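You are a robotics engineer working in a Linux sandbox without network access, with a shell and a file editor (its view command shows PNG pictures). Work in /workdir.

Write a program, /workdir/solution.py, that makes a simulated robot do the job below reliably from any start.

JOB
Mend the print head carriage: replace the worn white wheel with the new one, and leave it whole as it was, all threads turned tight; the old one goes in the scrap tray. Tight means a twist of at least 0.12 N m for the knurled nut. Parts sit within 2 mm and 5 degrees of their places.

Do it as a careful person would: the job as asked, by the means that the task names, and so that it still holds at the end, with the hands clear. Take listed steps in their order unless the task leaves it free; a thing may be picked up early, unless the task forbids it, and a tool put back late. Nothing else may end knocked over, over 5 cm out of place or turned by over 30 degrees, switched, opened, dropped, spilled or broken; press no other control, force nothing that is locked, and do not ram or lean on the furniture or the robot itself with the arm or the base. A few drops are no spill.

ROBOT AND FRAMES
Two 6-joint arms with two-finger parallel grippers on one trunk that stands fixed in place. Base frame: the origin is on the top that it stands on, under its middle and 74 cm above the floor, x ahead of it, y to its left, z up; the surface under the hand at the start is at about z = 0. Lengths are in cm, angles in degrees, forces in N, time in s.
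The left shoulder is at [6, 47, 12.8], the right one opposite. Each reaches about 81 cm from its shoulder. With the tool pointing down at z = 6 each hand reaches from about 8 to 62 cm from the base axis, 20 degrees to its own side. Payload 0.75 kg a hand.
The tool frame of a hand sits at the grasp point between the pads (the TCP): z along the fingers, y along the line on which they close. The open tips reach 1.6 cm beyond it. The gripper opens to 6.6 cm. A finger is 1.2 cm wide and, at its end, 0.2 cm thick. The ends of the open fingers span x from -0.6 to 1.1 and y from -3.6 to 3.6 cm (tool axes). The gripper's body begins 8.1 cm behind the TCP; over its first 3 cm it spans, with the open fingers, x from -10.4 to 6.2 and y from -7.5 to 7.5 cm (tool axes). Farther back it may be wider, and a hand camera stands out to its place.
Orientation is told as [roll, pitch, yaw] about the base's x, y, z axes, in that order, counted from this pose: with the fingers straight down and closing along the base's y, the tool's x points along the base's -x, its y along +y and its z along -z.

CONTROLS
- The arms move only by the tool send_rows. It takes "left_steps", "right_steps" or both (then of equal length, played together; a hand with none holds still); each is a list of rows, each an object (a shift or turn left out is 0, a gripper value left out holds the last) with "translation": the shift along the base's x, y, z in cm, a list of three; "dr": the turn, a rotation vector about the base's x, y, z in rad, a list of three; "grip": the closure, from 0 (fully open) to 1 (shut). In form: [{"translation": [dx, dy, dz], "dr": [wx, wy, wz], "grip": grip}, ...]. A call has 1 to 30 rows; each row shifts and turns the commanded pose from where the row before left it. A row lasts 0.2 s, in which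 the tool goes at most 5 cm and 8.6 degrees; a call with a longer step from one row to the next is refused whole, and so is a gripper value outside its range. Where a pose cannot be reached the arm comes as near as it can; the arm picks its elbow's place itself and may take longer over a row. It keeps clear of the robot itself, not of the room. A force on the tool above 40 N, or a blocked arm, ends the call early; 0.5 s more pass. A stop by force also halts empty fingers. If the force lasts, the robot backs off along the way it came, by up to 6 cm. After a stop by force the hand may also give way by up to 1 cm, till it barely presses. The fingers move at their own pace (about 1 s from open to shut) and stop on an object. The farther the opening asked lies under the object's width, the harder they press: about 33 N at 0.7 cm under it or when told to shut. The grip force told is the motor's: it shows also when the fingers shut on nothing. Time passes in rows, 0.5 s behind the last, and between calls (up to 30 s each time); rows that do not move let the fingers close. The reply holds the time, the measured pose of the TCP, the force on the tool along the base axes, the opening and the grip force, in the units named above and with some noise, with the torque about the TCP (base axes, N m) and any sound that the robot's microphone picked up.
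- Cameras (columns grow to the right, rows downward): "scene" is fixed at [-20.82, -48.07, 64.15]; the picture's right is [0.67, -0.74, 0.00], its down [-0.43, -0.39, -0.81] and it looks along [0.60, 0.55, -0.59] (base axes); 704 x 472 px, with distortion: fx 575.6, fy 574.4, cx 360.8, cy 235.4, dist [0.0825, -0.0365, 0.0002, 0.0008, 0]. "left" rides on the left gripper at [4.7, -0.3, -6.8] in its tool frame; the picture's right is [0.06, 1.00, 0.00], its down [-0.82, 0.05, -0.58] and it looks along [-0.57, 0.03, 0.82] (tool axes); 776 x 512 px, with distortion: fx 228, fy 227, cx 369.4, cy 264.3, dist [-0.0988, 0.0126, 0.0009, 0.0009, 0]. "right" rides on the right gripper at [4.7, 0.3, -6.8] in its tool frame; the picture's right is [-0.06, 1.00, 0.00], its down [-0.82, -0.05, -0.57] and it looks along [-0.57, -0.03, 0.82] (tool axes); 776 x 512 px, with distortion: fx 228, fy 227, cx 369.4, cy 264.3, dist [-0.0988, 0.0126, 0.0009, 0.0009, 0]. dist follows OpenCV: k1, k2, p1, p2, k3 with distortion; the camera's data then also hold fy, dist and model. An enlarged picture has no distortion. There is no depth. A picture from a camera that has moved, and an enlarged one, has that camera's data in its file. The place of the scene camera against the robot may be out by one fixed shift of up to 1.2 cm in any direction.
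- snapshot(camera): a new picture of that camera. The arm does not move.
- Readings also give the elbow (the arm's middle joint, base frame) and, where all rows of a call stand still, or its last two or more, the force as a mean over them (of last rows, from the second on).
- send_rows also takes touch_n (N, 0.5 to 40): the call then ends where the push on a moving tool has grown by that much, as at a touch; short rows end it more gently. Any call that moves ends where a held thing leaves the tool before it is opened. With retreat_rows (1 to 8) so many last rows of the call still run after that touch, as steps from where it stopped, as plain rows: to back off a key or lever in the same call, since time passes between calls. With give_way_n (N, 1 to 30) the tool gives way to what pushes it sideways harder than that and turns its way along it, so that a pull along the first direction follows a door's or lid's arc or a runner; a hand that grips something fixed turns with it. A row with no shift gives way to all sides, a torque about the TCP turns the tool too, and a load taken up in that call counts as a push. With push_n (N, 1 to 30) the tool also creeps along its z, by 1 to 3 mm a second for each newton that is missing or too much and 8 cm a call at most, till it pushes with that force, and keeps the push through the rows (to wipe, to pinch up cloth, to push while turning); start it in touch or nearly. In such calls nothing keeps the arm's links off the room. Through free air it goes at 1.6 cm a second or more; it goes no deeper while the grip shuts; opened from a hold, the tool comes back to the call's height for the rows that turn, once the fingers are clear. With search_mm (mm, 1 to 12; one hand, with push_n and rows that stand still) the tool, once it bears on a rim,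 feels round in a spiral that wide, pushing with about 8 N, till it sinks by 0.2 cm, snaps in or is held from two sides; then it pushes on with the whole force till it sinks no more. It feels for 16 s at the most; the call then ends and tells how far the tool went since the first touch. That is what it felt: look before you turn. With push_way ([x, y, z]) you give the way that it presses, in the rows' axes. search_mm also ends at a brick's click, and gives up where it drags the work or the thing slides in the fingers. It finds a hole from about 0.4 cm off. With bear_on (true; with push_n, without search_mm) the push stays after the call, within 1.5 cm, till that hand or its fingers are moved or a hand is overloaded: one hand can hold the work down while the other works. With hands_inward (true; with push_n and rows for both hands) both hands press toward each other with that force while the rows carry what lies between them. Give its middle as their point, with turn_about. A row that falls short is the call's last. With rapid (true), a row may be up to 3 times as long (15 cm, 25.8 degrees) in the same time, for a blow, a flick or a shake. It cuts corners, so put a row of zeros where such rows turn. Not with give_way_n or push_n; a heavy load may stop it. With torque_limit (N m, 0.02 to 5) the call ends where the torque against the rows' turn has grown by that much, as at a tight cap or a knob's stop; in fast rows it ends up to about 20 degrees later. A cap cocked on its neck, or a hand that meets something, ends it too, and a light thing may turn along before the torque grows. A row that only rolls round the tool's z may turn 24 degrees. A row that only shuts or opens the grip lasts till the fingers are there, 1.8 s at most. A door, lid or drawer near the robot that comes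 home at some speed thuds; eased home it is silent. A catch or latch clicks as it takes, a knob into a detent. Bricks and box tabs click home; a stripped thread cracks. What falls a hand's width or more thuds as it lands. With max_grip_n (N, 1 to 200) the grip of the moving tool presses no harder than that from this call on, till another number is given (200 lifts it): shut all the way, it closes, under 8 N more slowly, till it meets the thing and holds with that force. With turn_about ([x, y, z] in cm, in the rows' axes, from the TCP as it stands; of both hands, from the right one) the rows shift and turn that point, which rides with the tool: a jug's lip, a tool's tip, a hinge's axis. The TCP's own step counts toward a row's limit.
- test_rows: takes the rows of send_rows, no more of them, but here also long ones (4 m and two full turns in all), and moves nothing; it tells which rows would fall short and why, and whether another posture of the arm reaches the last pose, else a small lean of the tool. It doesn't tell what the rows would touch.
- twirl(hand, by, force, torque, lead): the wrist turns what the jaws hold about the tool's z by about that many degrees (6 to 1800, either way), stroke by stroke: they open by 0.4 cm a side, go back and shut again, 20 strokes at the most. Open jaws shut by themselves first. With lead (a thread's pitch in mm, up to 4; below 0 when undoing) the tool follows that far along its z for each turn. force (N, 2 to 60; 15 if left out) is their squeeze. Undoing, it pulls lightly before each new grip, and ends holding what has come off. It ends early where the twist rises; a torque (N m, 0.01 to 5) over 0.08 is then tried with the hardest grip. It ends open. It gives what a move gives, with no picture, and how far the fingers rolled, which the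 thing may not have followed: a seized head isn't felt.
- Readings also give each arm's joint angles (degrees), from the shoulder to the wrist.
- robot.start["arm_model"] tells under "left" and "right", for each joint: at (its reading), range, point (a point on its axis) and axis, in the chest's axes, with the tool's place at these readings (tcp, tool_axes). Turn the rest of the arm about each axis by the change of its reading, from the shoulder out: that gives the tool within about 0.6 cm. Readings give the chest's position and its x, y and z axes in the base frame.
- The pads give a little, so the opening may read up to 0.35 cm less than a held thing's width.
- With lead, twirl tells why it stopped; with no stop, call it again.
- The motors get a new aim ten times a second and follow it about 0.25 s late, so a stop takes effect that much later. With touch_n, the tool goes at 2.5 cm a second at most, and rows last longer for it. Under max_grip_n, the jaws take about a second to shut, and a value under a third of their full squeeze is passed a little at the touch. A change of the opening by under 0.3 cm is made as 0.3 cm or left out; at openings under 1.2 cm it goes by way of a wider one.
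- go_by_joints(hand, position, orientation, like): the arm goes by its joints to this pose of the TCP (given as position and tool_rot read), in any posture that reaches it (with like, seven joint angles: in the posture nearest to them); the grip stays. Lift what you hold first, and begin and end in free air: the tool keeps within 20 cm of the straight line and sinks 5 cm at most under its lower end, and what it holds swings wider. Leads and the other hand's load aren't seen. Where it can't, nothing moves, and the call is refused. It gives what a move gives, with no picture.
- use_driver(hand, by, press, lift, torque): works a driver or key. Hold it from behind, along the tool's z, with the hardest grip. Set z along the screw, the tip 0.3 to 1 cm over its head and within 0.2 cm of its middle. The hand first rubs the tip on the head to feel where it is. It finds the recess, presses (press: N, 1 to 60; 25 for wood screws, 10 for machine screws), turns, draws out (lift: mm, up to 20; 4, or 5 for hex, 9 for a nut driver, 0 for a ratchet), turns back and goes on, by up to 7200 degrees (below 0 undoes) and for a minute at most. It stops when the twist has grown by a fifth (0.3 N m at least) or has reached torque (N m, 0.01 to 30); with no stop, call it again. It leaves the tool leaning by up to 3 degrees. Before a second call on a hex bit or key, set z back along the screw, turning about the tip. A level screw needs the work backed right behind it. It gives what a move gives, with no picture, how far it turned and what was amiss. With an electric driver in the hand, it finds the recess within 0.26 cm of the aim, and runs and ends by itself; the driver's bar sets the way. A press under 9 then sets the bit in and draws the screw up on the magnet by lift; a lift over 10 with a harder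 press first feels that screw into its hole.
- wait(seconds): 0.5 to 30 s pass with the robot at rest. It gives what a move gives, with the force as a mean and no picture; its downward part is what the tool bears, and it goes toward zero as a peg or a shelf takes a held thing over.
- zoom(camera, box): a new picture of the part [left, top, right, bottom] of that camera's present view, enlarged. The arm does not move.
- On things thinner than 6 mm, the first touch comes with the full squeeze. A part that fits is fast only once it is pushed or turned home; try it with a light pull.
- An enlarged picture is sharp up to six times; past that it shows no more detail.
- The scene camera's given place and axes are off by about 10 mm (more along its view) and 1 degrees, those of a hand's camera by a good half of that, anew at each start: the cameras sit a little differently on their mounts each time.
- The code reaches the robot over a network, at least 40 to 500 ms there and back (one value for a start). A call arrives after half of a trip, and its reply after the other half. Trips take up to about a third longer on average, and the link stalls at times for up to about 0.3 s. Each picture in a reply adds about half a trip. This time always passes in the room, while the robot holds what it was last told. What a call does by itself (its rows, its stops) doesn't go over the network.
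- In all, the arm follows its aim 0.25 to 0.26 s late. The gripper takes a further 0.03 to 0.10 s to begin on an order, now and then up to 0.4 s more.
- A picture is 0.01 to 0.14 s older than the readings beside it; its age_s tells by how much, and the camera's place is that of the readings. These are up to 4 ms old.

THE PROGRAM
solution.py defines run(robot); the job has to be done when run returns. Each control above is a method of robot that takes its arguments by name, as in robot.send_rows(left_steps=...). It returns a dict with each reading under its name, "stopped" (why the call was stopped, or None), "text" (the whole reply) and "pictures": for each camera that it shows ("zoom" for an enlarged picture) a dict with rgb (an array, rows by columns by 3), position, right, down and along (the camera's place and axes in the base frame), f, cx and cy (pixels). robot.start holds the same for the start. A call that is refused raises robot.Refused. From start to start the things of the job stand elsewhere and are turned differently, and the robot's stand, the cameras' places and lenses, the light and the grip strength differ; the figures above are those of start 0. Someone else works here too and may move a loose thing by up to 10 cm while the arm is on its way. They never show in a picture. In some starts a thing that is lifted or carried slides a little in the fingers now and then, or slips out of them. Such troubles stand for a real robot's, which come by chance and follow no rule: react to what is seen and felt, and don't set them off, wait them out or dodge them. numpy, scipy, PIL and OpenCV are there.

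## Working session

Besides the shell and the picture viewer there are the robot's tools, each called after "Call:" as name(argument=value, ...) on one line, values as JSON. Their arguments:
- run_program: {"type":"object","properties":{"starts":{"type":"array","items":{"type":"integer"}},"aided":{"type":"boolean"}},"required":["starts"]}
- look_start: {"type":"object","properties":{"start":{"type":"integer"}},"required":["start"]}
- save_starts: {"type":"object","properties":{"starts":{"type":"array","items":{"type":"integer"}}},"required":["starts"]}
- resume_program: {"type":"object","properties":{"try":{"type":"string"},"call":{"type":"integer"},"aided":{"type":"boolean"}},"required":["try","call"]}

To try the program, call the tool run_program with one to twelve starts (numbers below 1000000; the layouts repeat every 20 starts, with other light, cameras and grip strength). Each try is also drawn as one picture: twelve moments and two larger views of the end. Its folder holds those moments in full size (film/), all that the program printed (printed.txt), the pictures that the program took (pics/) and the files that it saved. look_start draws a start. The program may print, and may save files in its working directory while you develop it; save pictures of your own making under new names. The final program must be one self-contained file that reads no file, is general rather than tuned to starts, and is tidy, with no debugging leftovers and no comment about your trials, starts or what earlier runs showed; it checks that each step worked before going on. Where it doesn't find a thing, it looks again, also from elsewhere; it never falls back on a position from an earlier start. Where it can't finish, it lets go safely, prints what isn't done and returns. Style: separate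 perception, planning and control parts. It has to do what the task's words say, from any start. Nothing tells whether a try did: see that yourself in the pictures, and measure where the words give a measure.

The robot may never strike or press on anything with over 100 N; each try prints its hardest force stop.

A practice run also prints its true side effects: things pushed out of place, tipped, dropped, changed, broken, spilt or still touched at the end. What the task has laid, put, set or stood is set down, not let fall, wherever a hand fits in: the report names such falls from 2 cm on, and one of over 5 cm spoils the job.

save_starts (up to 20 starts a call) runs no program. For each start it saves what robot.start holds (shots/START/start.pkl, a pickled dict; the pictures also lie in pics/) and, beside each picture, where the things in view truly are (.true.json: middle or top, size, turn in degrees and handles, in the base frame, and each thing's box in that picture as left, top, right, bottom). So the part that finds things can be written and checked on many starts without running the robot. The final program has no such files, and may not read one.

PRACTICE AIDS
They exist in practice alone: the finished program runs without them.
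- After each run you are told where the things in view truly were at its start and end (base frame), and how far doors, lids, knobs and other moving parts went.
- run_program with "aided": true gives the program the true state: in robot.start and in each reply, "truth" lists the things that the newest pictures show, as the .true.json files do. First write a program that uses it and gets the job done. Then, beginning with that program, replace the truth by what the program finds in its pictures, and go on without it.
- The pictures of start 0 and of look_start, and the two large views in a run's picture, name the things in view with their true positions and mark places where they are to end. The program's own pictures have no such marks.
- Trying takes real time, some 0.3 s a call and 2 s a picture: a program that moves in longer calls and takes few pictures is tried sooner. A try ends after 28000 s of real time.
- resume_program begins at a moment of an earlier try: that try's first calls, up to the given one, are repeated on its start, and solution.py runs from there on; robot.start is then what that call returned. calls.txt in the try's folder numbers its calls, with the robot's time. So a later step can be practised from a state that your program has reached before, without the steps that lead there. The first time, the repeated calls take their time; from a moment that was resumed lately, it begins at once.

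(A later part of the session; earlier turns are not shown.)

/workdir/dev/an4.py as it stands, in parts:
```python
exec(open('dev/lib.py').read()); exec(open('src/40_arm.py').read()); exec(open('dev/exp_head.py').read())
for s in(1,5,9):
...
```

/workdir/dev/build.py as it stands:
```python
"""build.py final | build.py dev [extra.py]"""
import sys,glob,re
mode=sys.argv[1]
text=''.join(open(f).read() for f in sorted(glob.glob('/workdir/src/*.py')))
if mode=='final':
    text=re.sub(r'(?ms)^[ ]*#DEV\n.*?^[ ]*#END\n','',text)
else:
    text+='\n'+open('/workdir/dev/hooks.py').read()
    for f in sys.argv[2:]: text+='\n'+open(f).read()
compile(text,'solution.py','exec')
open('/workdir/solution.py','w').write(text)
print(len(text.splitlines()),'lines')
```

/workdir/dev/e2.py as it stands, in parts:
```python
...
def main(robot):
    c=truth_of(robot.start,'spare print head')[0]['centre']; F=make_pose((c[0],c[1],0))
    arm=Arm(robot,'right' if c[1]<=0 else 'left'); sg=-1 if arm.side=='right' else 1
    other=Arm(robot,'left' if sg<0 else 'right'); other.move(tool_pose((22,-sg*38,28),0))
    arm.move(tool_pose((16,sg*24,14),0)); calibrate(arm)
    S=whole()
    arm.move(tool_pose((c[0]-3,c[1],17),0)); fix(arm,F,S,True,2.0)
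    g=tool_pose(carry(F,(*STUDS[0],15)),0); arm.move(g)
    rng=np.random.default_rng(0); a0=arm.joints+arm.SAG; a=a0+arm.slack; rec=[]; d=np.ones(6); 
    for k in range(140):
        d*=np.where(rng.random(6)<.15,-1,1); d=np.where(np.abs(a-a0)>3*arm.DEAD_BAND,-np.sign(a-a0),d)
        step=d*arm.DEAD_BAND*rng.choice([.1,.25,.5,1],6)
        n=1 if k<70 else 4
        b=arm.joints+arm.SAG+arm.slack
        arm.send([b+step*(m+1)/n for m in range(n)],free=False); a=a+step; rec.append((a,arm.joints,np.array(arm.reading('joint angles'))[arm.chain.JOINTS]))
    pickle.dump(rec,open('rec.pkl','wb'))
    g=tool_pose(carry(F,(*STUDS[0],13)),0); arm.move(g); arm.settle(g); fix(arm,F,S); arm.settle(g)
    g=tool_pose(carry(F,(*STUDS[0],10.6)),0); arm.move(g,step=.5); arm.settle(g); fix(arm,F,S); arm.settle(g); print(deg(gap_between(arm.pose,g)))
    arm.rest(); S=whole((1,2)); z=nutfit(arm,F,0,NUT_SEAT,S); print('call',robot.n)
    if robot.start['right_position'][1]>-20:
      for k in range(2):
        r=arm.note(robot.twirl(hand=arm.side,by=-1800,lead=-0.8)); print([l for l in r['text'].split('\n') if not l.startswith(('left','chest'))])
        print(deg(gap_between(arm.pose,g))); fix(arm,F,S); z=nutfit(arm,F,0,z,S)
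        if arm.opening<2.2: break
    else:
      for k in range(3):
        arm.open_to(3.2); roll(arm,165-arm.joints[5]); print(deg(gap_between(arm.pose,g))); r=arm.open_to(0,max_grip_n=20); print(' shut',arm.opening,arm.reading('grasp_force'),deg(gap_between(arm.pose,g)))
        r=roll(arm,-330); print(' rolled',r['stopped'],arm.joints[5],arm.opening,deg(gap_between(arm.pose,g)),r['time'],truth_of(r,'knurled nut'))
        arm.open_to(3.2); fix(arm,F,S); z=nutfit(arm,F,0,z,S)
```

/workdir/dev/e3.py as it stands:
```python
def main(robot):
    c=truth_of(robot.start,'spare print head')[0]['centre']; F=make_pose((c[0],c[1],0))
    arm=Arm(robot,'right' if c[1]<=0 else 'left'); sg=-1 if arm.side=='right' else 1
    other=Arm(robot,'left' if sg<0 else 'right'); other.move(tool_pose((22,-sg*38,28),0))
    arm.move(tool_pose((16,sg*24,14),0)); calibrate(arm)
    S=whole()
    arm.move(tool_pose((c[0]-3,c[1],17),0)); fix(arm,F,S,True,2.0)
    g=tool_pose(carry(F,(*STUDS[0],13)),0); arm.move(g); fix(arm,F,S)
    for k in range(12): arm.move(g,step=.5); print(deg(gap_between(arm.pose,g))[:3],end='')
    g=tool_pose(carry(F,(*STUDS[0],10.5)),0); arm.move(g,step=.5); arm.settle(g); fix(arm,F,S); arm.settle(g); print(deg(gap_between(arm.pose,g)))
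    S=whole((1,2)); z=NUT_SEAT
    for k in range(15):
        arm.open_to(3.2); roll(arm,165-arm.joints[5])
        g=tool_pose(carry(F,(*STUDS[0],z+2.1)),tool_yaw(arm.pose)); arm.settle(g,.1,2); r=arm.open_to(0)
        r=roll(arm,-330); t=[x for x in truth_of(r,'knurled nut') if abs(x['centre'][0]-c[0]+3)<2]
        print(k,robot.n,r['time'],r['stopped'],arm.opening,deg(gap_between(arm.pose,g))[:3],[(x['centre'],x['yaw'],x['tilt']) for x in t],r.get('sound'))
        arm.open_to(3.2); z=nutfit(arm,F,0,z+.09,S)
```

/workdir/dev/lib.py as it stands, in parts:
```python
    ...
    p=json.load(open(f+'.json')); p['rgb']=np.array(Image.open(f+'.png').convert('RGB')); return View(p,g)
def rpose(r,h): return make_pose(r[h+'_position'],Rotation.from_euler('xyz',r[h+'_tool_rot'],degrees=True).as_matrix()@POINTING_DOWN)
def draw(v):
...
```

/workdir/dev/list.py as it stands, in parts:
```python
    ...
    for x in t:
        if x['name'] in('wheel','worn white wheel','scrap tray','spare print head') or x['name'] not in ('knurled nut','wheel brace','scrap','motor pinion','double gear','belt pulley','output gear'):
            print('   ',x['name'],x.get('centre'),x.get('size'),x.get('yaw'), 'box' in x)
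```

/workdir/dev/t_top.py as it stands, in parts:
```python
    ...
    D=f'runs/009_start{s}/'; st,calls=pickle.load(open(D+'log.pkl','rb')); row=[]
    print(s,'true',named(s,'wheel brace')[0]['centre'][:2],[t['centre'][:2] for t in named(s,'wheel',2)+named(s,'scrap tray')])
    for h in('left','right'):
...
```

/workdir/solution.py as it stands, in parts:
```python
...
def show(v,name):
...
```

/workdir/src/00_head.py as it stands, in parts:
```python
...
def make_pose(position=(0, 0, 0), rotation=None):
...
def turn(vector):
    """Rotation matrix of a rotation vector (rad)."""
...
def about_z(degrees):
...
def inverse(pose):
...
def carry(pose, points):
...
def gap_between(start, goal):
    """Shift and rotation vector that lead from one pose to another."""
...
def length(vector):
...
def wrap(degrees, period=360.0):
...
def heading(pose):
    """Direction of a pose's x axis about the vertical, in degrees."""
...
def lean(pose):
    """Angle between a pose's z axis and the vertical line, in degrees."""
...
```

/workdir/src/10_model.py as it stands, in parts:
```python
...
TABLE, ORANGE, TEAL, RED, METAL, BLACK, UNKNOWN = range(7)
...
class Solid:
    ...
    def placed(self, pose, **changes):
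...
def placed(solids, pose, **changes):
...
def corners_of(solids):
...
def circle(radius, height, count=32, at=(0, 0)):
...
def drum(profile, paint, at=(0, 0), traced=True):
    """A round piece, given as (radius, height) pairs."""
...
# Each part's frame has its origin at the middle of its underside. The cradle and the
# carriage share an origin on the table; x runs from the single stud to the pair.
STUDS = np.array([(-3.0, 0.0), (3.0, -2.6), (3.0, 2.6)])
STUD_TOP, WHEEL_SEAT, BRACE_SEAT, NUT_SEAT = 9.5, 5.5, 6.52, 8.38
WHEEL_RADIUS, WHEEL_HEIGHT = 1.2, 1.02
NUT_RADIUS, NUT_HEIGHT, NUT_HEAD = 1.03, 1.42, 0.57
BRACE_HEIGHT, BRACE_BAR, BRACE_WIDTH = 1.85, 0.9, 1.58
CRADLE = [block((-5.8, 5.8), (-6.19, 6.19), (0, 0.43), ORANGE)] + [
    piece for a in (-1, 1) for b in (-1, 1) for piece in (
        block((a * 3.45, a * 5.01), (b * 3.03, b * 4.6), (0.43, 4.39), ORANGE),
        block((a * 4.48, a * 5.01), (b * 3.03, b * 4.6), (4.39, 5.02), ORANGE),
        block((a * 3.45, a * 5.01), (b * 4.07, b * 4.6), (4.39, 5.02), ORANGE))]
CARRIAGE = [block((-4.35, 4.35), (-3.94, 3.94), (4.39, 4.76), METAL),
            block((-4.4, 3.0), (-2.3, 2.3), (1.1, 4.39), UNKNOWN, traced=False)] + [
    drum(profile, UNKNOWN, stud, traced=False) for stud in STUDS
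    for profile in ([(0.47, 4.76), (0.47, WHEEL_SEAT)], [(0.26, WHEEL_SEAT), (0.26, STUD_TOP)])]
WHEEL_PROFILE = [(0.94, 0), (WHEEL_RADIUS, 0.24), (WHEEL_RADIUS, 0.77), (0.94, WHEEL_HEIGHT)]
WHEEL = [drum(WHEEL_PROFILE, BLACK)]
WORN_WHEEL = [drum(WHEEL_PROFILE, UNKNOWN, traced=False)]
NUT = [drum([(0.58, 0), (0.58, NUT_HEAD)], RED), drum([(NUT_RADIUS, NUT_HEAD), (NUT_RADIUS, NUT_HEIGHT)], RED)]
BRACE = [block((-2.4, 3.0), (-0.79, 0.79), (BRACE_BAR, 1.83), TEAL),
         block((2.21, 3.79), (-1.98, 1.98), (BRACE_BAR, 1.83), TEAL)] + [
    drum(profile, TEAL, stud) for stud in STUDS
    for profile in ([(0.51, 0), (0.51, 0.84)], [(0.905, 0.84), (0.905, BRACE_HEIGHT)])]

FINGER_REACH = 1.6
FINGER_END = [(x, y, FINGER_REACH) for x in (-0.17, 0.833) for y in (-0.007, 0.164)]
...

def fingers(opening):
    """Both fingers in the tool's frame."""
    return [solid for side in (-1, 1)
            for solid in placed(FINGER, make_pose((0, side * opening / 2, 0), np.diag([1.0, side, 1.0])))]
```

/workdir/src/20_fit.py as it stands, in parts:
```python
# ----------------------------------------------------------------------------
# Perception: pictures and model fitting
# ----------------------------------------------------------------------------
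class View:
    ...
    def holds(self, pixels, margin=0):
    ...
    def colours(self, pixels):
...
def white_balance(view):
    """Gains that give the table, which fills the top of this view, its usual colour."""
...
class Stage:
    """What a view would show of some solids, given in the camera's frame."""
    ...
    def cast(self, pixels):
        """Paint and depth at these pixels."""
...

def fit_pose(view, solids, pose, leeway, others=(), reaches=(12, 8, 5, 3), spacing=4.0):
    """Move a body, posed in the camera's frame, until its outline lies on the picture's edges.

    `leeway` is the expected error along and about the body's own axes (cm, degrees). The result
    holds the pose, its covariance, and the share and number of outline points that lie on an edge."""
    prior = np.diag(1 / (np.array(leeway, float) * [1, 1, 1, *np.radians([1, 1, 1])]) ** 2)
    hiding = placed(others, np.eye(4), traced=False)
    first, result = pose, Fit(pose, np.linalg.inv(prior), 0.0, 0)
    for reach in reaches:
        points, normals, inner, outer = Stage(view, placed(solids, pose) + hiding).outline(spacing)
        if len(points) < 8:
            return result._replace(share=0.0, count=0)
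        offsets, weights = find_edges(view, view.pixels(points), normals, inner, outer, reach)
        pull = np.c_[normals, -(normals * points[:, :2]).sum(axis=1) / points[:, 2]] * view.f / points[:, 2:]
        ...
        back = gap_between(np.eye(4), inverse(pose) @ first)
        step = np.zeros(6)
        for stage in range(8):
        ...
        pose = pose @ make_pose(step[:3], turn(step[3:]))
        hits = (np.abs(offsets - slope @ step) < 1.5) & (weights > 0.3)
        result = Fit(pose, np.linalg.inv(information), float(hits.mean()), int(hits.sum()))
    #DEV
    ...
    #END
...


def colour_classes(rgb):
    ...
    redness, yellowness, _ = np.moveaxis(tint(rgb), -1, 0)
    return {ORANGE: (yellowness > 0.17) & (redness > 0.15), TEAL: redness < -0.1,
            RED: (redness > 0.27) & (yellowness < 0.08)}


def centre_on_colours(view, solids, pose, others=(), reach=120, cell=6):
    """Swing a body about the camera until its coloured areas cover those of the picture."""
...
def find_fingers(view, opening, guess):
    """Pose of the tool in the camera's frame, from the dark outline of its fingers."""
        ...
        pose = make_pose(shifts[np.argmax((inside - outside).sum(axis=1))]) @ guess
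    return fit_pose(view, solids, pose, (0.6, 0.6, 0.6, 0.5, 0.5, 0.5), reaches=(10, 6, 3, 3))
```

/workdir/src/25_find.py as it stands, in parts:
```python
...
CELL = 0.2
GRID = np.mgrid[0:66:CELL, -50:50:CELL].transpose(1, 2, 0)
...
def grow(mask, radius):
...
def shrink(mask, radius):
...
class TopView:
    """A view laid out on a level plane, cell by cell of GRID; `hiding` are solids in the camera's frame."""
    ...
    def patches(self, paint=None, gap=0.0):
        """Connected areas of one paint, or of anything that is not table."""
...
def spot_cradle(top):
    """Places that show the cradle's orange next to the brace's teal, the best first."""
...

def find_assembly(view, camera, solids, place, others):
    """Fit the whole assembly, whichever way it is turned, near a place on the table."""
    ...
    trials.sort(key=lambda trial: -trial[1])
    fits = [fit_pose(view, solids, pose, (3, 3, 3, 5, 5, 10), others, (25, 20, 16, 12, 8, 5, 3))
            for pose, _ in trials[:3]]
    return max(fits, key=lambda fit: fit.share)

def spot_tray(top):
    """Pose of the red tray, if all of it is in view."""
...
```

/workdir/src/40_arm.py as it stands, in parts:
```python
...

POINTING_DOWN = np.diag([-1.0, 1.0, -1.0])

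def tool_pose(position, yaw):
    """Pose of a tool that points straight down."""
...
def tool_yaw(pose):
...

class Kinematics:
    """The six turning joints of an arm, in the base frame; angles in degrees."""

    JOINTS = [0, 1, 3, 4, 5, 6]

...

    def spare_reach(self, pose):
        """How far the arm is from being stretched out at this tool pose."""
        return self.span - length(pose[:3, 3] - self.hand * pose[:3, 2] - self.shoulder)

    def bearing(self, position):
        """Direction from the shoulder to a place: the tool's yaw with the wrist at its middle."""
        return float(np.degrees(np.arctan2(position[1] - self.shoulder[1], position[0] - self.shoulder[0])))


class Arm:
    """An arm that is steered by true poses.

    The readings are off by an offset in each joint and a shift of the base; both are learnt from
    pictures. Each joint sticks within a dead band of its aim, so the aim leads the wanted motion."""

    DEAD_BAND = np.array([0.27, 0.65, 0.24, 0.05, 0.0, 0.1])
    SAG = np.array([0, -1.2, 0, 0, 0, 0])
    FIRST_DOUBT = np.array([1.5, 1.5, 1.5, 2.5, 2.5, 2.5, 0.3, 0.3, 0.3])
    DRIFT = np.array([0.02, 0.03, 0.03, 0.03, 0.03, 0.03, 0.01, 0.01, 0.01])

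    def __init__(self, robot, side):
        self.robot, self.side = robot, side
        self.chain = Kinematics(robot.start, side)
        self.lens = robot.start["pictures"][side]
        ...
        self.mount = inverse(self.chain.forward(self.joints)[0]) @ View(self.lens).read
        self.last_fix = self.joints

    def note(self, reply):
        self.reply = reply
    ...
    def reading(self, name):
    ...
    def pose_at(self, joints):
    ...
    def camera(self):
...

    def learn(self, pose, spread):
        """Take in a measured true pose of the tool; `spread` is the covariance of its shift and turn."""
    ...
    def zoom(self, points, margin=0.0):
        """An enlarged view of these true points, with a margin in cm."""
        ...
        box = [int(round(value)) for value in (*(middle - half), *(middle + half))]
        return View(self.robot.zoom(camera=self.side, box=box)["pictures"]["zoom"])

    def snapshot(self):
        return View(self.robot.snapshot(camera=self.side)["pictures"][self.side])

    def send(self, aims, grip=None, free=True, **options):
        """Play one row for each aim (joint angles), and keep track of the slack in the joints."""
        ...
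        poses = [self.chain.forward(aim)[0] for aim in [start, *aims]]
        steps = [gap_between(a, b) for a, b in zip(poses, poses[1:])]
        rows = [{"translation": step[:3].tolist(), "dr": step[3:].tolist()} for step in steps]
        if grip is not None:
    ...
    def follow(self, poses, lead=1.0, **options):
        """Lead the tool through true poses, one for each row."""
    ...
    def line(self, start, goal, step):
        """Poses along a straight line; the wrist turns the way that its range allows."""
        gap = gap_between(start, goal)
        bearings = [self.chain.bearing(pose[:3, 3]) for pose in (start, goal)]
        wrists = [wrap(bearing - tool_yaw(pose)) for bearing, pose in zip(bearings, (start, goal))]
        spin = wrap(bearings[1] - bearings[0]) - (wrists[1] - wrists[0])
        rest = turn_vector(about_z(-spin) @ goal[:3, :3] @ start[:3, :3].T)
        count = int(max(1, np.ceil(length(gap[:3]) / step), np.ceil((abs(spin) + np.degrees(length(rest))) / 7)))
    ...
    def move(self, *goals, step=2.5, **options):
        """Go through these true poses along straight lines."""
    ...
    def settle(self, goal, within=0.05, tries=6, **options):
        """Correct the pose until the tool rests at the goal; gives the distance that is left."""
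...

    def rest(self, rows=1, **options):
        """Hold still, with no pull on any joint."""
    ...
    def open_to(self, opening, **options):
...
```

View /workdir/view/m.png

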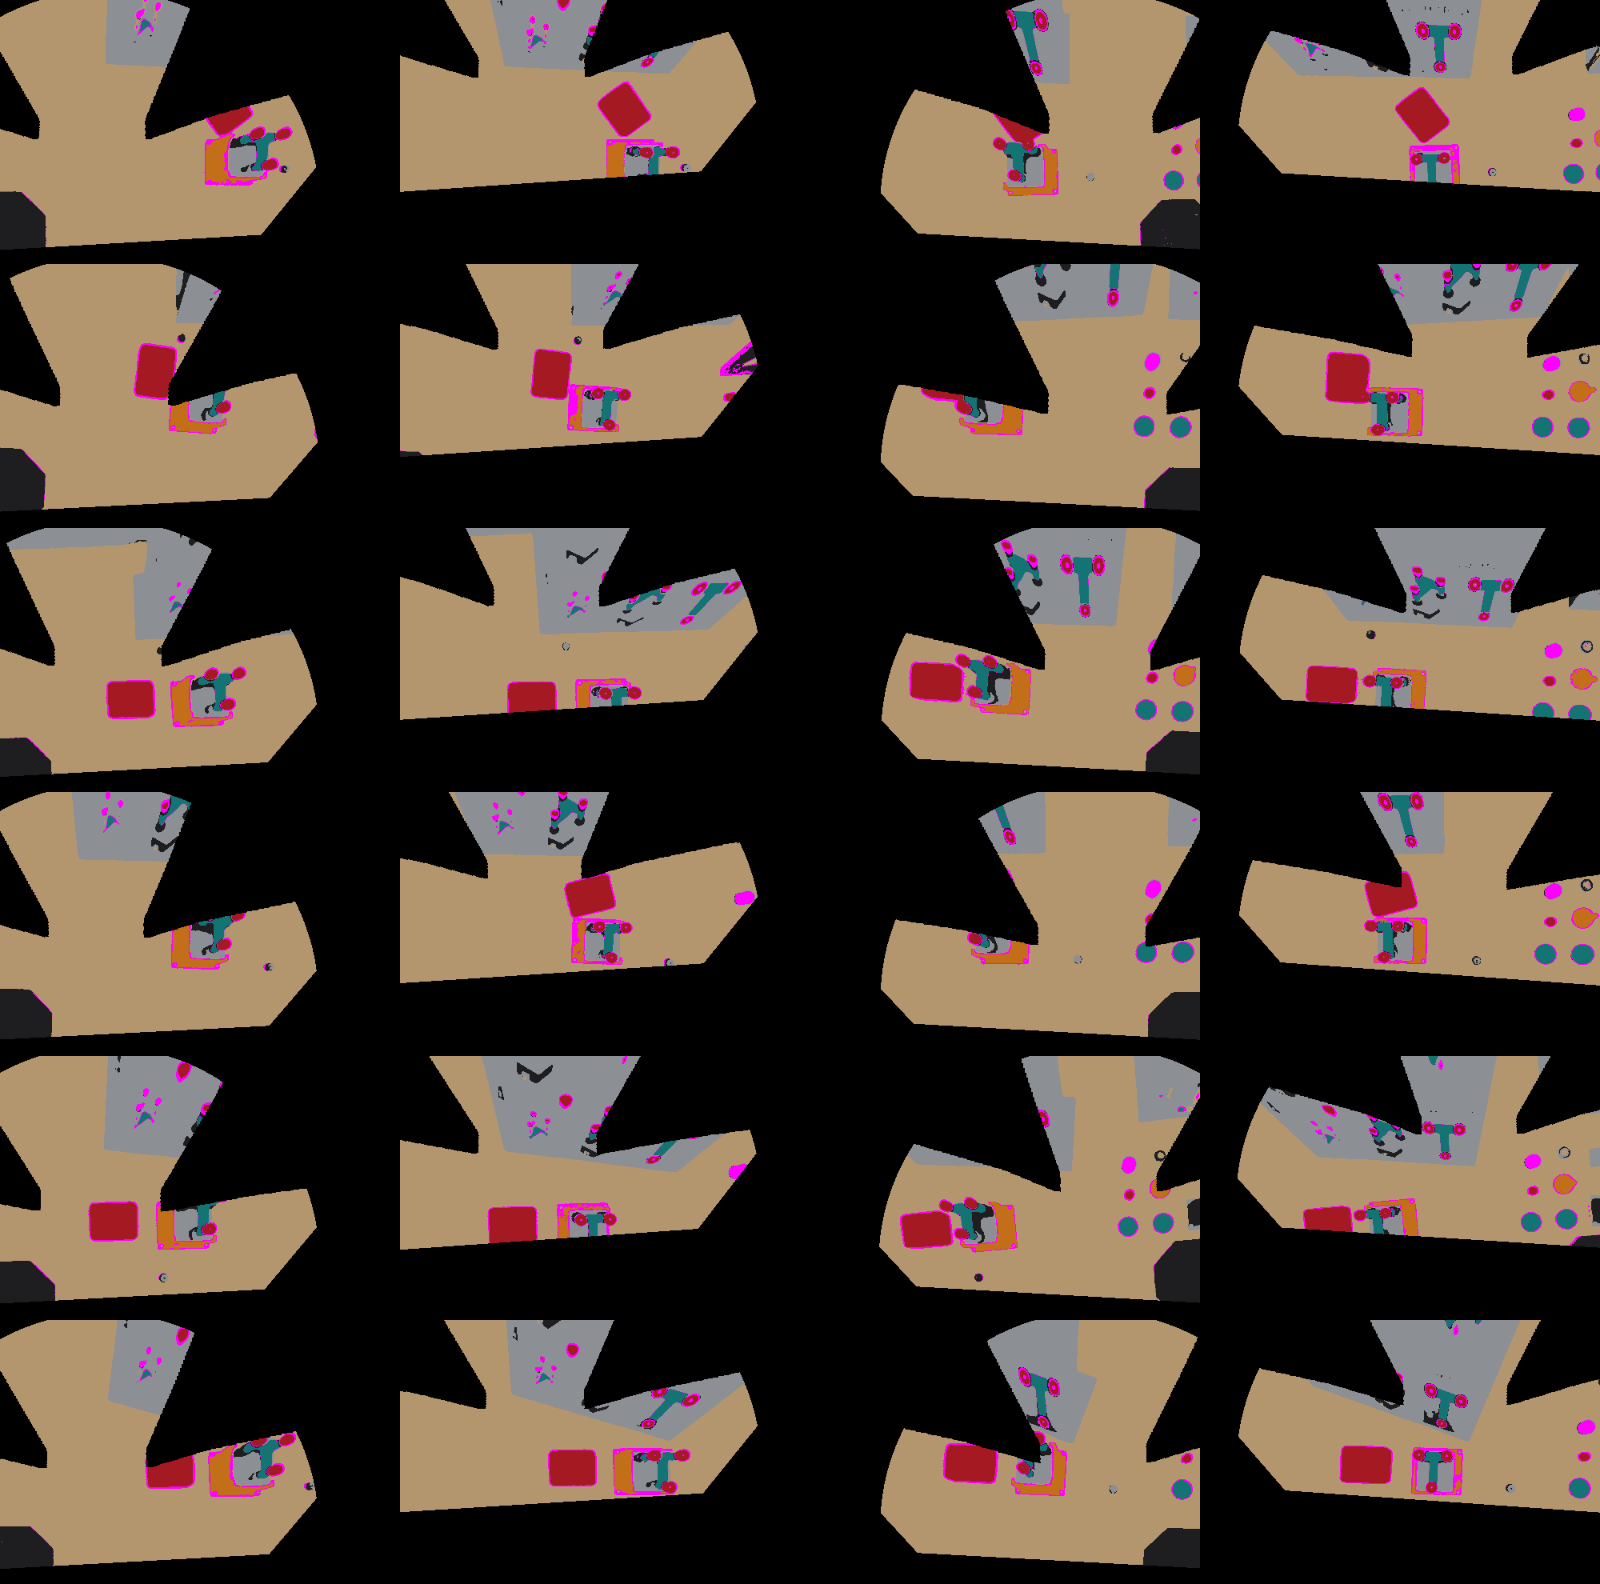

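View /workdir/view/bad.png

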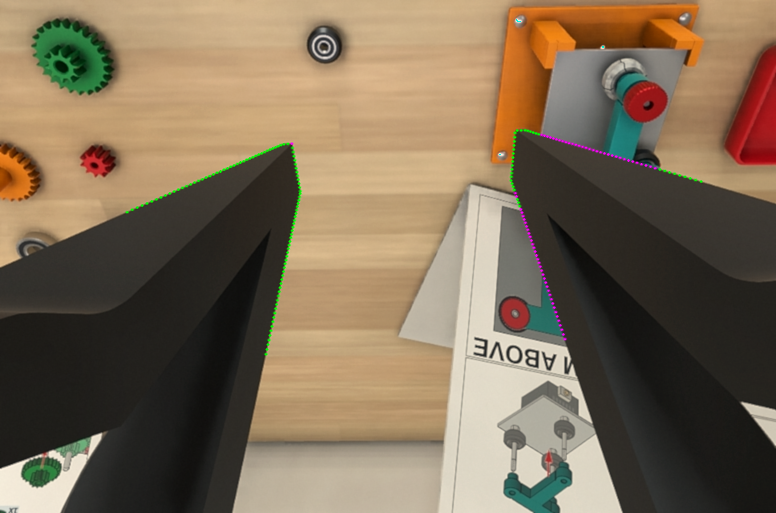

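```bash
cd /workdir && python3 - <<'E'
s=open('src/10_model.py').read()
s=s.replace('''    drum(profile, UNKNOWN, stud, traced=False) for stud in STUDS
    for profile in ([(0.47, 4.76), (0.47, WHEEL_SEAT)], [(0.26, WHEEL_SEAT), (0.26, STUD_TOP)])]''','''    drum(profile, METAL, stud) for stud in STUDS
    for profile in ([(0.47, 4.76), (0.47, WHEEL_SEAT)], [(0.25, WHEEL_SEAT), (0.25, 9.35), (0.15, STUD_TOP)])]''')
s=s.replace("WORN_WHEEL = [drum(WHEEL_PROFILE, UNKNOWN, traced=False)]","WORN_WHEEL = [drum(WHEEL_PROFILE, METAL)]")
s=s.replace('''FINGER_REACH = 1.6''','''TRAY_SIDES, TRAY_FLOOR, TRAY_RIM = (11.0, 8.5), 0.4, 2.2

FINGER_REACH = 1.6''')
s=s.replace('''def fingers(opening):''','''Kind = collections.namedtuple("Kind", "solids paints width height radius tips seat round")
NUTS = Kind(NUT, (RED,), 2 * NUT_RADIUS, NUT_HEIGHT, NUT_RADIUS, 0.5, NUT_SEAT, True)
WHEELS = Kind(WHEEL, (BLACK, METAL), 2 * WHEEL_RADIUS, WHEEL_HEIGHT, WHEEL_RADIUS, 0.15, WHEEL_SEAT, True)
WORN_WHEELS = WHEELS._replace(solids=WORN_WHEEL)
BRACES = Kind(BRACE, (TEAL,), BRACE_WIDTH, BRACE_HEIGHT, 4.9, 0.7, BRACE_SEAT, False)


def fingers(opening):''')
open('src/10_model.py','w').write(s)
s=open('src/20_fit.py').read()
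s=s.replace('''def fit_pose(view, solids, pose, leeway, others=(), reaches=(12, 8, 5, 3), spacing=4.0):''','''def fit_pose(view, solids, pose, leeway, others=(), search=0.15, spacing=4.0):''')
s=s.replace('''    `leeway` is the expected error along and about the body's own axes (cm, degrees). The result
    holds the pose, its covariance, and the share and number of outline points that lie on an edge."""
''','''    `leeway` is the expected error along and about the body's own axes (cm, degrees), and `search` how
    far aside edges are sought (cm). The result holds the pose, its covariance, and the share and
    number of outline points that lie on an edge."""
    scale = view.f / max(carry(pose, corners_of(solids))[:, 2].mean(), 3.0)
    widest, finest = np.clip(search * scale, 5, 40), max(3, 0.05 * scale)
    reaches = np.geomspace(widest, finest, 2 + int(2.5 * np.log(max(widest / finest, 1)))).round().astype(int)
''').replace("hits = (np.abs(offsets - slope @ step) < 1.5)","hits = (np.abs(offsets - slope @ step) < finest / 2)")
s=s.replace("reaches=(10, 6, 3, 3))","search=0.13)")
s=s.replace("(yellowness > 0.17) & (redness > 0.15)","(yellowness > 0.135) & (redness > 0.15)")
open('src/20_fit.py','w').write(s)
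s=open('src/25_find.py').read()
s=s.replace("others, (25, 20, 16, 12, 8, 5, 3))\n            for","others, 1.0)\n            for")
s+='''

def spot_parts(top, kind):
    """Free-lying areas that have about the size and the colours of a kind of part."""
    low, high = (2.0, 8.5) if kind.round else (11.0, 45.0)
    return [patch for patch in top.patches(gap=0.4) if patch.whole and low < patch.area < high
            and sum(patch.shares[paint] for paint in kind.paints) > 0.45]


def resting_poses(kind, patch):
    """Poses in which a part may rest on the table and cover this patch."""
    if kind.round:
        return [make_pose((*patch.middle, 0))]
    _, axes = np.linalg.eigh(np.cov(patch.cells.T))
    yaw = np.degrees(np.arctan2(axes[1, 1], axes[0, 1]))
    return [make_pose((*patch.middle, 0), about_z(yaw + extra)) @ make_pose((-1.3, 0, 0))
            for extra in range(0, 360, 20)]


def tyre_lightness(view, pose, others):
    """How light the tyre of a wheel, posed in the camera's frame, looks beside the table."""
    points = carry(pose, np.concatenate([circle(1.07, 0.9), circle(WHEEL_RADIUS, 0.5)]))
    pixels = view.pixels(points)
    depth = Stage(view, placed(WHEEL, pose) + list(others)).cast(pixels)[1]
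    pixels = pixels[view.holds(pixels) & (depth > points[:, 2] - 0.1)]
    if len(pixels) < 6:
        return 0.0
    return float(np.median(view.colours(pixels[None]).mean(axis=-1)) / np.percentile(view.rgb.mean(axis=-1), 70))
'''
open('src/25_find.py','w').write(s)
s=open('src/40_arm.py').read()
i=s.index('POINTING_DOWN ='); j=s.index('class Kinematics')
tool=s[i:j]; s=s[:i]+'\n'+s[j:]
s=s.replace("\n\n\nclass Kinematics","\n\nclass Kinematics")
open('src/00_head.py','a').write('\n\n'+tool.rstrip()+'\n')
i=s.index('    def spare_reach'); j=s.index('class Arm:')
s=s[:i].rstrip()+'\n\n\n'+s[j:]
s=s.replace("FIRST_DOUBT = np.array([1.5, 1.5, 1.5, 2.5, 2.5, 2.5, 0.3, 0.3, 0.3])","FIRST_DOUBT = np.array([3.0, 1.5, 1.5, 2.5, 2.5, 2.5, 1.2, 1.2, 0.3])")
s=s.replace('''        self.last_fix = self.joints

''','''        self.last_fix, self.gains = self.joints, np.ones(3)

''',1)
s=s.replace('''    def learn(self''','''    def spare_reach(self, pose):
        """How far the arm is from being stretched out at this tool pose."""
        wrist = pose[:3, 3] - self.chain.hand * pose[:3, 2] - self.errors[6:]
        return self.chain.span - length(wrist - self.chain.shoulder)

    def bearing(self, pose):
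        """Direction from the shoulder to a pose: the tool's yaw with the wrist at its middle."""
        x, y, _ = pose[:3, 3] - self.errors[6:] - self.chain.shoulder
        return float(np.degrees(np.arctan2(y, x)))

    def wrist_at(self, pose):
        return wrap(self.bearing(pose) - tool_yaw(pose) - self.errors[5])

    def within_reach(self, pose, spare=2.0):
        """The pose, leant outward about the TCP as far as the arm needs to reach it."""
        axis = about_z(self.bearing(pose)) @ [0, -1, 0]
        for angle in range(0, 46):
            leant = make_pose(pose[:3, 3], turn(np.radians(angle) * axis) @ pose[:3, :3])
            if self.spare_reach(leant) >= spare:
                break
        return leant

    def learn(self''')
s=s.replace('''["pictures"]["zoom"])''','''["pictures"]["zoom"], self.gains)''').replace('''["pictures"][self.side])

    def send''','''["pictures"][self.side], self.gains)

    def send''')
s=s.replace('''        bearings = [self.chain.bearing(pose[:3, 3]) for pose in (start, goal)]
        wrists = [wrap(bearing - tool_yaw(pose)) for bearing, pose in zip(bearings, (start, goal))]
        spin = wrap(bearings[1] - bearings[0]) - (wrists[1] - wrists[0])
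''','''        spin = wrap(self.bearing(goal) - self.bearing(start)) - (self.wrist_at(goal) - self.wrist_at(start))
''')
s=s.replace('''    def rest(self''','''    def slide(self, goal, step=0.45):
        """Go straight to the goal in short calls, each aimed anew at the line through it."""
        start = self.pose[2, 3]
        count = int(np.ceil(abs(goal[2, 3] - start) / step))
        for height in np.linspace(start, goal[2, 3], count + 1)[1:]:
            self.follow([make_pose((*goal[:2, 3], height), goal[:3, :3])], lead=0.85, free=False)

    def roll_to(self, wrist, step=23.0, **options):
        """Turn the last joint alone, with no pull on the others."""
        count = int(np.clip(np.ceil(abs(wrist - self.joints[5]) / step), 1, 30))
        aims = [np.r_[self.joints[:5], angle] + self.SAG for angle in np.linspace(self.joints[5], wrist, count + 1)[1:]]
        return self.send(aims, **options)

    def rest(self''')
s=s.replace('''        steps = [gap_between(a, b) for a, b in zip(poses, poses[1:])]
''','''        steps = [gap_between(a, b) for a, b in zip(poses, poses[1:])]
''')
open('src/40_arm.py','w').write(s)
E
cat > src/30_bench.py <<'E'


# ----------------------------------------------------------------------------
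# Planning: what lies where, and where the hand fits
# ----------------------------------------------------------------------------

ON_CARRIAGE, ON_TABLE, IN_TRAY, IN_HAND, LOST = "on the carriage", "on the table", "in the tray", "in the hand", "lost"


class Part:
    """A part that can be picked up. `local` is its pose on the carriage, in the tool or on the bench."""

    def __init__(self, name, kind, stud=None):
        self.name, self.kind, self.stud = name, kind, stud
        self.state, self.local = ON_CARRIAGE, self.seat()

    def seat(self, height=None):
        """Its place on the carriage, or a place above that."""
        middle = (0, 0) if self.stud is None else STUDS[self.stud]
        return make_pose((*middle, self.kind.seat if height is None else height))

    def grips(self):
        """Poses of the tool that holds it, in its own frame."""
        height = self.kind.tips + FINGER_REACH
        if self.kind.round:
            return [tool_pose((0, 0, height), yaw) for yaw in range(0, 360, 15)]
        return [tool_pose((0.35, 0, height), 180), tool_pose((0.85, 0, height), 0)]

    @property
    def gape(self):
        """The opening that lets the fingers pass it."""
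        return self.kind.width + 1.2


def slab(xs, ys, height):
    x, y = np.meshgrid(*[np.linspace(*ends, int(ends[1] - ends[0]) + 2) for ends in (xs, ys)])
    return np.c_[x.ravel(), y.ravel(), np.full(x.size, height)]


ASSEMBLY_TOPS = np.concatenate([slab((-5.8, 5.8), (-6.2, 6.2), 0.6), slab((-5, 5), (-4.6, 4.6), 5.1),
                                slab((-4, 4), (-3.6, 3.6), 9.9)])
BRACE_TOPS = np.concatenate([slab((-3.9, 3.9), (-0.9, 0.9), BRACE_HEIGHT), slab((2.1, 3.9), (-3.5, 3.5), BRACE_HEIGHT)])
TRAY_TOPS = slab((-5.5, 5.5), (-4.25, 4.25), TRAY_RIM)
TRAY_TOPS = TRAY_TOPS[(np.abs(TRAY_TOPS[:, :2]) > [5.4, 4.2]).any(axis=1)]


def clearance(tool, opening, tops):
    """Room between the hand, with all that lies behind it, and the tops of things."""
    half = opening / 2
    #                 tool z,  x from, to,   half width
    boxes = np.array([(1.6,    -0.6,   1.1,  half + 0.55),
                      (0.7,    -1.3,   1.5,  half + 1.6),
                      (-1.5,   -2.0,   2.0,  half + 3.0),
                      (-3.2,   -2.6,   2.3,  half + 4.5),
                      (-5.4,   2.3,    7.9,  2.7),
                      (-8.0,   -10.5,  6.3,  7.6)]).T[:, :, None]
    x, y, z = carry(inverse(tool), tops).T
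    gaps = np.maximum(np.maximum(z - boxes[0], np.abs(y) - boxes[3]), np.maximum(boxes[1] - x, x - boxes[2]))
    return float(gaps.min(initial=20.0))


class Bench:
    """All that is known of the things on the table."""

    def __init__(self):
        self.cradle = self.carriage = self.tray = None
        self.nuts = [Part("nut %d" % (stud + 1), NUTS, stud) for stud in range(len(STUDS))]
        self.wheels = [Part("wheel %d" % (stud + 1), WHEELS, stud) for stud in range(len(STUDS))]
        self.brace = Part("the brace", BRACES)
        self.spare = Part("the new wheel", WHEELS)
        self.spare.state = LOST
        self.parts = [*self.nuts, *self.wheels, self.brace, self.spare]
        self.bare = np.zeros(GRID.shape[:2], bool)
        self.clutter = np.zeros((0, 3))

    def pose_of(self, part):
        return self.carriage @ part.local if part.state == ON_CARRIAGE else part.local

    def carriage_solids(self, without=None):
        """The carriage and what is on it, in its own frame; the wheels only hide things."""
        solids = list(CARRIAGE)
        for part in self.parts:
            if part.state == ON_CARRIAGE and part is not without:
                plain = {"paint": UNKNOWN, "traced": False} if part.kind.seat == WHEEL_SEAT else {}
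                solids += placed(part.kind.solids, part.local, **plain)
        return solids

    def scenery(self, without=None):
        return placed(CRADLE, self.cradle) + placed(self.carriage_solids(without), self.carriage)

    def map_table(self, tops):
        """Note where these top views show bare table. Unknown things count as steep heaps."""
        self.bare = np.any([top.table for top in tops], axis=0)
        known = np.zeros_like(self.bare)
        flat = np.dstack([GRID, np.zeros(GRID.shape[:2])])
        areas = [(self.cradle, (6.6, 7.0)), (self.tray, (6.4, 5.2))]
        areas += [(part.local, (part.kind.radius + 0.9,) * 2) for part in self.parts if part.state == ON_TABLE]
        for pose, halves in areas:
            if pose is not None:
                known |= (np.abs(carry(inverse(pose), flat)[..., :2]) < halves).all(axis=-1)
        taken = grow(shrink(~self.bare & ~known, CELL), CELL)
        depth = cv2.distanceTransform(taken.astype(np.uint8), cv2.DIST_L2, 5) * CELL
        heaps = np.dstack([GRID, np.minimum(1.5 + 2.2 * depth, 27.0)])[::4, ::4]
        self.clutter = heaps[taken[::4, ::4] & (depth[::4, ::4] < 14)]

    def tops(self, near, radius=18.0, without=None, assembly=True):
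        """Top points of whatever stands round a place."""
        groups = [self.clutter]
        if assembly:
            groups.append(carry(self.cradle, ASSEMBLY_TOPS))
        if self.tray is not None:
            groups.append(carry(self.tray, TRAY_TOPS))
        for part in self.parts:
            if part.state == ON_TABLE and part is not without:
                groups.append(carry(part.local, corners_of(part.kind.solids)[::3] if part.kind.round else BRACE_TOPS))
        tops = np.concatenate(groups)
        return tops[np.linalg.norm(tops[:, :2] - near[:2], axis=1) < radius]

    def best_pose(self, arm, poses, part, assembly=True, wrist=None):
        """Of some poses of the tool, the one with good room and the least turn of the wrist; and its room."""
        tops = self.tops(poses[0][:3, 3], without=part, assembly=assembly)
        wrist = arm.joints[5] if wrist is None else wrist
        rated = []
        for rank, pose in enumerate(poses):
            room = clearance(pose, part.gape, tops) if abs(arm.wrist_at(pose)) < 160 else -20.0
            effort = abs(arm.wrist_at(pose) - wrist) / 360 if part.kind.round else 0.5 * rank
            rated.append((min(room, 2.0) - 0.4 * effort, room, rank))
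        _, room, rank = max(rated)
        return poses[rank], room

    def free_places(self, part, arms):
        """Poses on bare table where all these arms can put a part down and take it again, near ones first."""
        spots = GRID[::5, ::5][(shrink(self.bare, part.kind.radius + 1.5) & (GRID[..., 0] > 10))[::5, ::5]]
        cost = np.linalg.norm(spots - self.cradle[:2, 3], axis=1) + 0.15 * np.abs(spots[:, 0] - 20)
        grips = part.grips()[::2] if part.kind.round else part.grips()[:1]
        for spot in spots[np.argsort(cost)]:
            above = tool_pose((*spot, 8.0), 0)
            if not all(4.0 < arm.spare_reach(above) < 36.0 for arm in arms):
                continue
            tops = self.tops(spot, without=part)
            if np.linalg.norm(tops[:, :2] - spot, axis=1).min(initial=20.0) < part.kind.radius + 3.2:
                continue
            place = make_pose((*spot, 0), self.carriage[:3, :3] if part.kind.round else about_z(heading(self.cradle)))
            place[:3, :3] = about_z(heading(self.cradle))
            rooms = [clearance(place @ grip, part.gape, tops) for grip in grips]
            if np.mean(np.array(rooms) > 1.5) > 0.3:
                yield place

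    def route(self, arm, start, goal):
        """Poses that lead up, across and down to the goal, clear of everything."""
        for height in (14.5, 18.0, 23.0, 30.0):
            ends = [arm.within_reach(make_pose((*pose[:2, 3], max(height, pose[2, 3])), pose[:3, :3]))
                    for pose in (start, goal)]
            way = arm.line(*ends, 3.0)
            if all(clearance(pose, arm.opening, self.tops(pose[:3, 3])) > 1.0 for pose in way[1:-1:2]):
                break
        return [*ends, goal]
E
sed -i '/place = make_pose((\*spot, 0), self.carriage/,+1c\            place = make_pose((*spot, 0), about_z(heading(self.cradle)))' src/30_bench.py
cat > src/45_eyes.py <<'E'


# ----------------------------------------------------------------------------
# Looking with the hand cameras
# ----------------------------------------------------------------------------

class Mishap(Exception):
    """A step did not work out."""


class Eyes:
    """Keeps the bench's poses and the arms' calibration true to what the hand cameras show."""

    def __init__(self, bench):
        self.bench = bench

    def hand_solids(self, arm, without=None):
        """The fingers and what they hold, in the camera's frame."""
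        solids = fingers(arm.opening)
        for part in self.bench.parts:
            if part.state == IN_HAND and part is not without:
                solids = solids + placed(part.kind.solids, part.local)
        return placed(solids, inverse(arm.mount))

    def top_view(self, arm, view, height=0.5):
        return TopView(view, arm.camera, height, self.hand_solids(arm))

    def fit_fingers(self, arm):
        view = arm.zoom(carry(arm.pose, corners_of(fingers(arm.opening)[::2])), 0.9)
        fit = find_fingers(view, arm.opening, inverse(arm.mount))
        #DEV
        note('fingers', arm.side, fit.share, view=view)
        #END
        return fit

    def calibrate(self, arm, fit):
        """Correct the arm by a fit of the cradle."""
        cradle = self.bench.cradle
        tool = cradle @ inverse(fit.pose) @ inverse(arm.mount)
        lever = np.eye(6)
        lever[:3, 3:] = np.cross(np.eye(3), tool[:3, 3] - cradle[:3, 3]).T
        lever = lever @ np.kron(np.eye(2), cradle[:3, :3])
        #DEV
        self.innovation = gap_between(arm.pose, tool)
        #END
        arm.learn(tool, lever @ fit.spread @ lever.T + np.diag([0.01] * 3 + [0.001] * 3) ** 2)

    def meet_assembly(self, arm, top):
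        """Find the assembly from afar; the first sight of it fixes its place in the bench's frame."""
        bench = self.bench
        solids = CRADLE + bench.carriage_solids()
        for place in spot_cradle(top)[:2]:
            view = arm.zoom([(*place, 4.0)], 12.0)
            fit = find_assembly(view, arm.camera, solids, place, self.hand_solids(arm))
            seen = arm.camera @ fit.pose
            #DEV
            note('assembly', arm.side, fit.share, fit.count, seen[:3, 3], heading(seen), lean(seen), view=view)
            #END
            if fit.share < 0.6 or fit.count < 150 or lean(seen) > 12 or abs(seen[2, 3]) > 5:
                continue
            if bench.cradle is None:
                upright = make_pose(rotation=about_z(heading(seen)))
                offset = (upright @ inverse(fit.pose))[:2, 3]
                bench.cradle = bench.carriage = make_pose((*(arm.camera[:2, 3] - offset), 0)) @ upright
            self.calibrate(arm, fit)
            return True
        return False

    def inspect(self, arm):
        """Look at the assembly, and correct the arm and the carriage's pose. Gives the view."""
        bench = self.bench
        loose, hand = bench.carriage_solids(), self.hand_solids(arm)
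        whole = CRADLE + placed(loose, inverse(bench.cradle) @ bench.carriage)
        view = arm.zoom(carry(bench.cradle, corners_of(whole)), 0.5)
        guess = inverse(arm.camera) @ bench.cradle
        fit = fit_pose(view, whole, guess, (0.5, 0.5, 0.5, 2, 2, 2), hand, 0.5)
        if fit.share < 0.6:
            guess = centre_on_colours(view, whole, guess, hand)[0]
            fit = max(fit, fit_pose(view, whole, guess, (2, 2, 2, 5, 5, 5), hand, 0.9), key=lambda fit: fit.share)
        #DEV
        view.marks.clear()
        #END
        fixed = fit_pose(view, CRADLE, fit.pose, (1, 1, 1, 3, 3, 3), hand + placed(whole[len(CRADLE):], fit.pose))
        if fixed.share < 0.5 or fixed.count < 40:
            #DEV
            note('inspect failed', fit.share, fixed.share, fixed.count, view=view)
            #END
            raise Mishap("the cradle is not seen where it should be")
        self.calibrate(arm, fixed)
        to_camera = inverse(arm.camera)
        others = hand + placed(CRADLE, to_camera @ bench.cradle)
        free = fit_pose(view, loose, to_camera @ bench.cradle, (0.2, 0.2, 0.3, 3, 3, 2), others, 0.3)
        studs = carry(arm.camera @ free.pose, np.c_[STUDS, np.full(3, STUD_TOP)])
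        self.raised = float(studs[:, 2].max() - STUD_TOP)
        if self.raised < 0.12:
            #DEV
            view.marks.pop()
            #END
            free = fit_pose(view, loose, to_camera @ bench.cradle, (0.15, 0.15, 0.03, 0.2, 0.2, 1.5), others, 0.2)
        bench.carriage = arm.camera @ free.pose
        #DEV
        note('inspect', fixed.share, free.share, 'inn', deg(self.innovation), 'car', deg(gap_between(bench.cradle, bench.carriage)), 'up', self.raised, view=view)
        #END
        return view

    def gauge_seated(self, arm, view, part, play=0.04):
        """Refit a part that sits on its studs; tells whether it is there."""
        bench, to_camera = self.bench, inverse(arm.camera)
        others = self.hand_solids(arm) + placed(bench.scenery(without=part), to_camera)
        leeway = (play, play, 0.4, 1, 1, 0.01 if part.kind.round else 0.5)
        guess = to_camera @ bench.carriage @ part.seat(part.local[2, 3])
        fit = fit_pose(view, part.kind.solids, guess, leeway, others, 0.35)
        local = inverse(to_camera @ bench.carriage) @ fit.pose
        #DEV
        note('seated', part.name, fit.share, fit.count, local[:3, 3] - part.seat()[:3, 3], lean(local), view=view)
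        #END
        if fit.share < 0.5 or fit.count < 15:
            return False
        part.local = local
        return True

    def gauge_held(self, arm, view, part):
        """Refit the part in the fingers; tells whether it is there."""
        others = self.hand_solids(arm, without=part) + placed(self.bench.scenery(), inverse(arm.camera))
        middle = make_pose((0, 0, part.kind.tips + 0.3))
        grip = inverse(part.local @ middle)
        across = abs(grip[0, 1]) > 0.7
        leeway = (0.05, 0.3, 0.3, 6, 1, 0.01) if across else (0.3, 0.05, 0.3, 1, 6, 0.01 if part.kind.round else 1.5)
        solids = placed(part.kind.solids, inverse(middle))
        fit = fit_pose(view, solids, inverse(arm.mount) @ part.local @ middle, leeway, others, 0.35)
        local = arm.mount @ fit.pose @ inverse(middle)
        #DEV
        note('held', part.name, fit.share, fit.count, deg(gap_between(part.local, local)), local[:3, 3], lean(local), view=view)
        #END
        if fit.share < 0.5 or fit.count < 15:
            return False
        part.local = local
        return True

    def examine(self, arm, part, place, radius):
        """Look for a part round a place on the table, and note its pose; tells whether it is there."""
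        bench, kind = self.bench, part.kind
        view = arm.zoom([(*place[:2], 0.7)], radius)
        to_camera = inverse(arm.camera)
        others = self.hand_solids(arm) + placed(bench.scenery(), to_camera)
        top = TopView(view, arm.camera, 0.6 * kind.height, others)
        for patch in sorted(spot_parts(top, kind), key=lambda patch: length(patch.middle - place[:2])):
            if any(other is not part and other.state == ON_TABLE and other.kind.paints == kind.paints
                   and length(other.local[:2, 3] - patch.middle) < 1.5 for other in bench.parts):
                continue
            leeway = (0.6, 0.6, 0.6, 0.5, 0.5, 0.01 if kind.round else 10)
            fit = max((fit_pose(view, kind.solids, to_camera @ pose, leeway, others, 0.35 if kind.round else 0.6)
                       for pose in resting_poses(kind, patch)), key=lambda fit: fit.share)
            pose = arm.camera @ fit.pose
            #DEV
            view.marks[:] = []; fit_pose(view, kind.solids, fit.pose, leeway, others)
            note('examine', part.name, fit.share, fit.count, pose[:3, 3], tyre_lightness(view, fit.pose, others), view=view)
            #END
            if fit.share > 0.6 and abs(pose[2, 3]) < 0.06 * length(fit.pose[:3, 3]):
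                part.state, part.local = ON_TABLE, pose
                return True
        #DEV
        note('examine failed', part.name, [(p.middle, p.area) for p in top.patches(gap=0.4)], view=view)
        #END
        return False
E
cat > src/50_job.py <<'E'


# ----------------------------------------------------------------------------
# Control: the job
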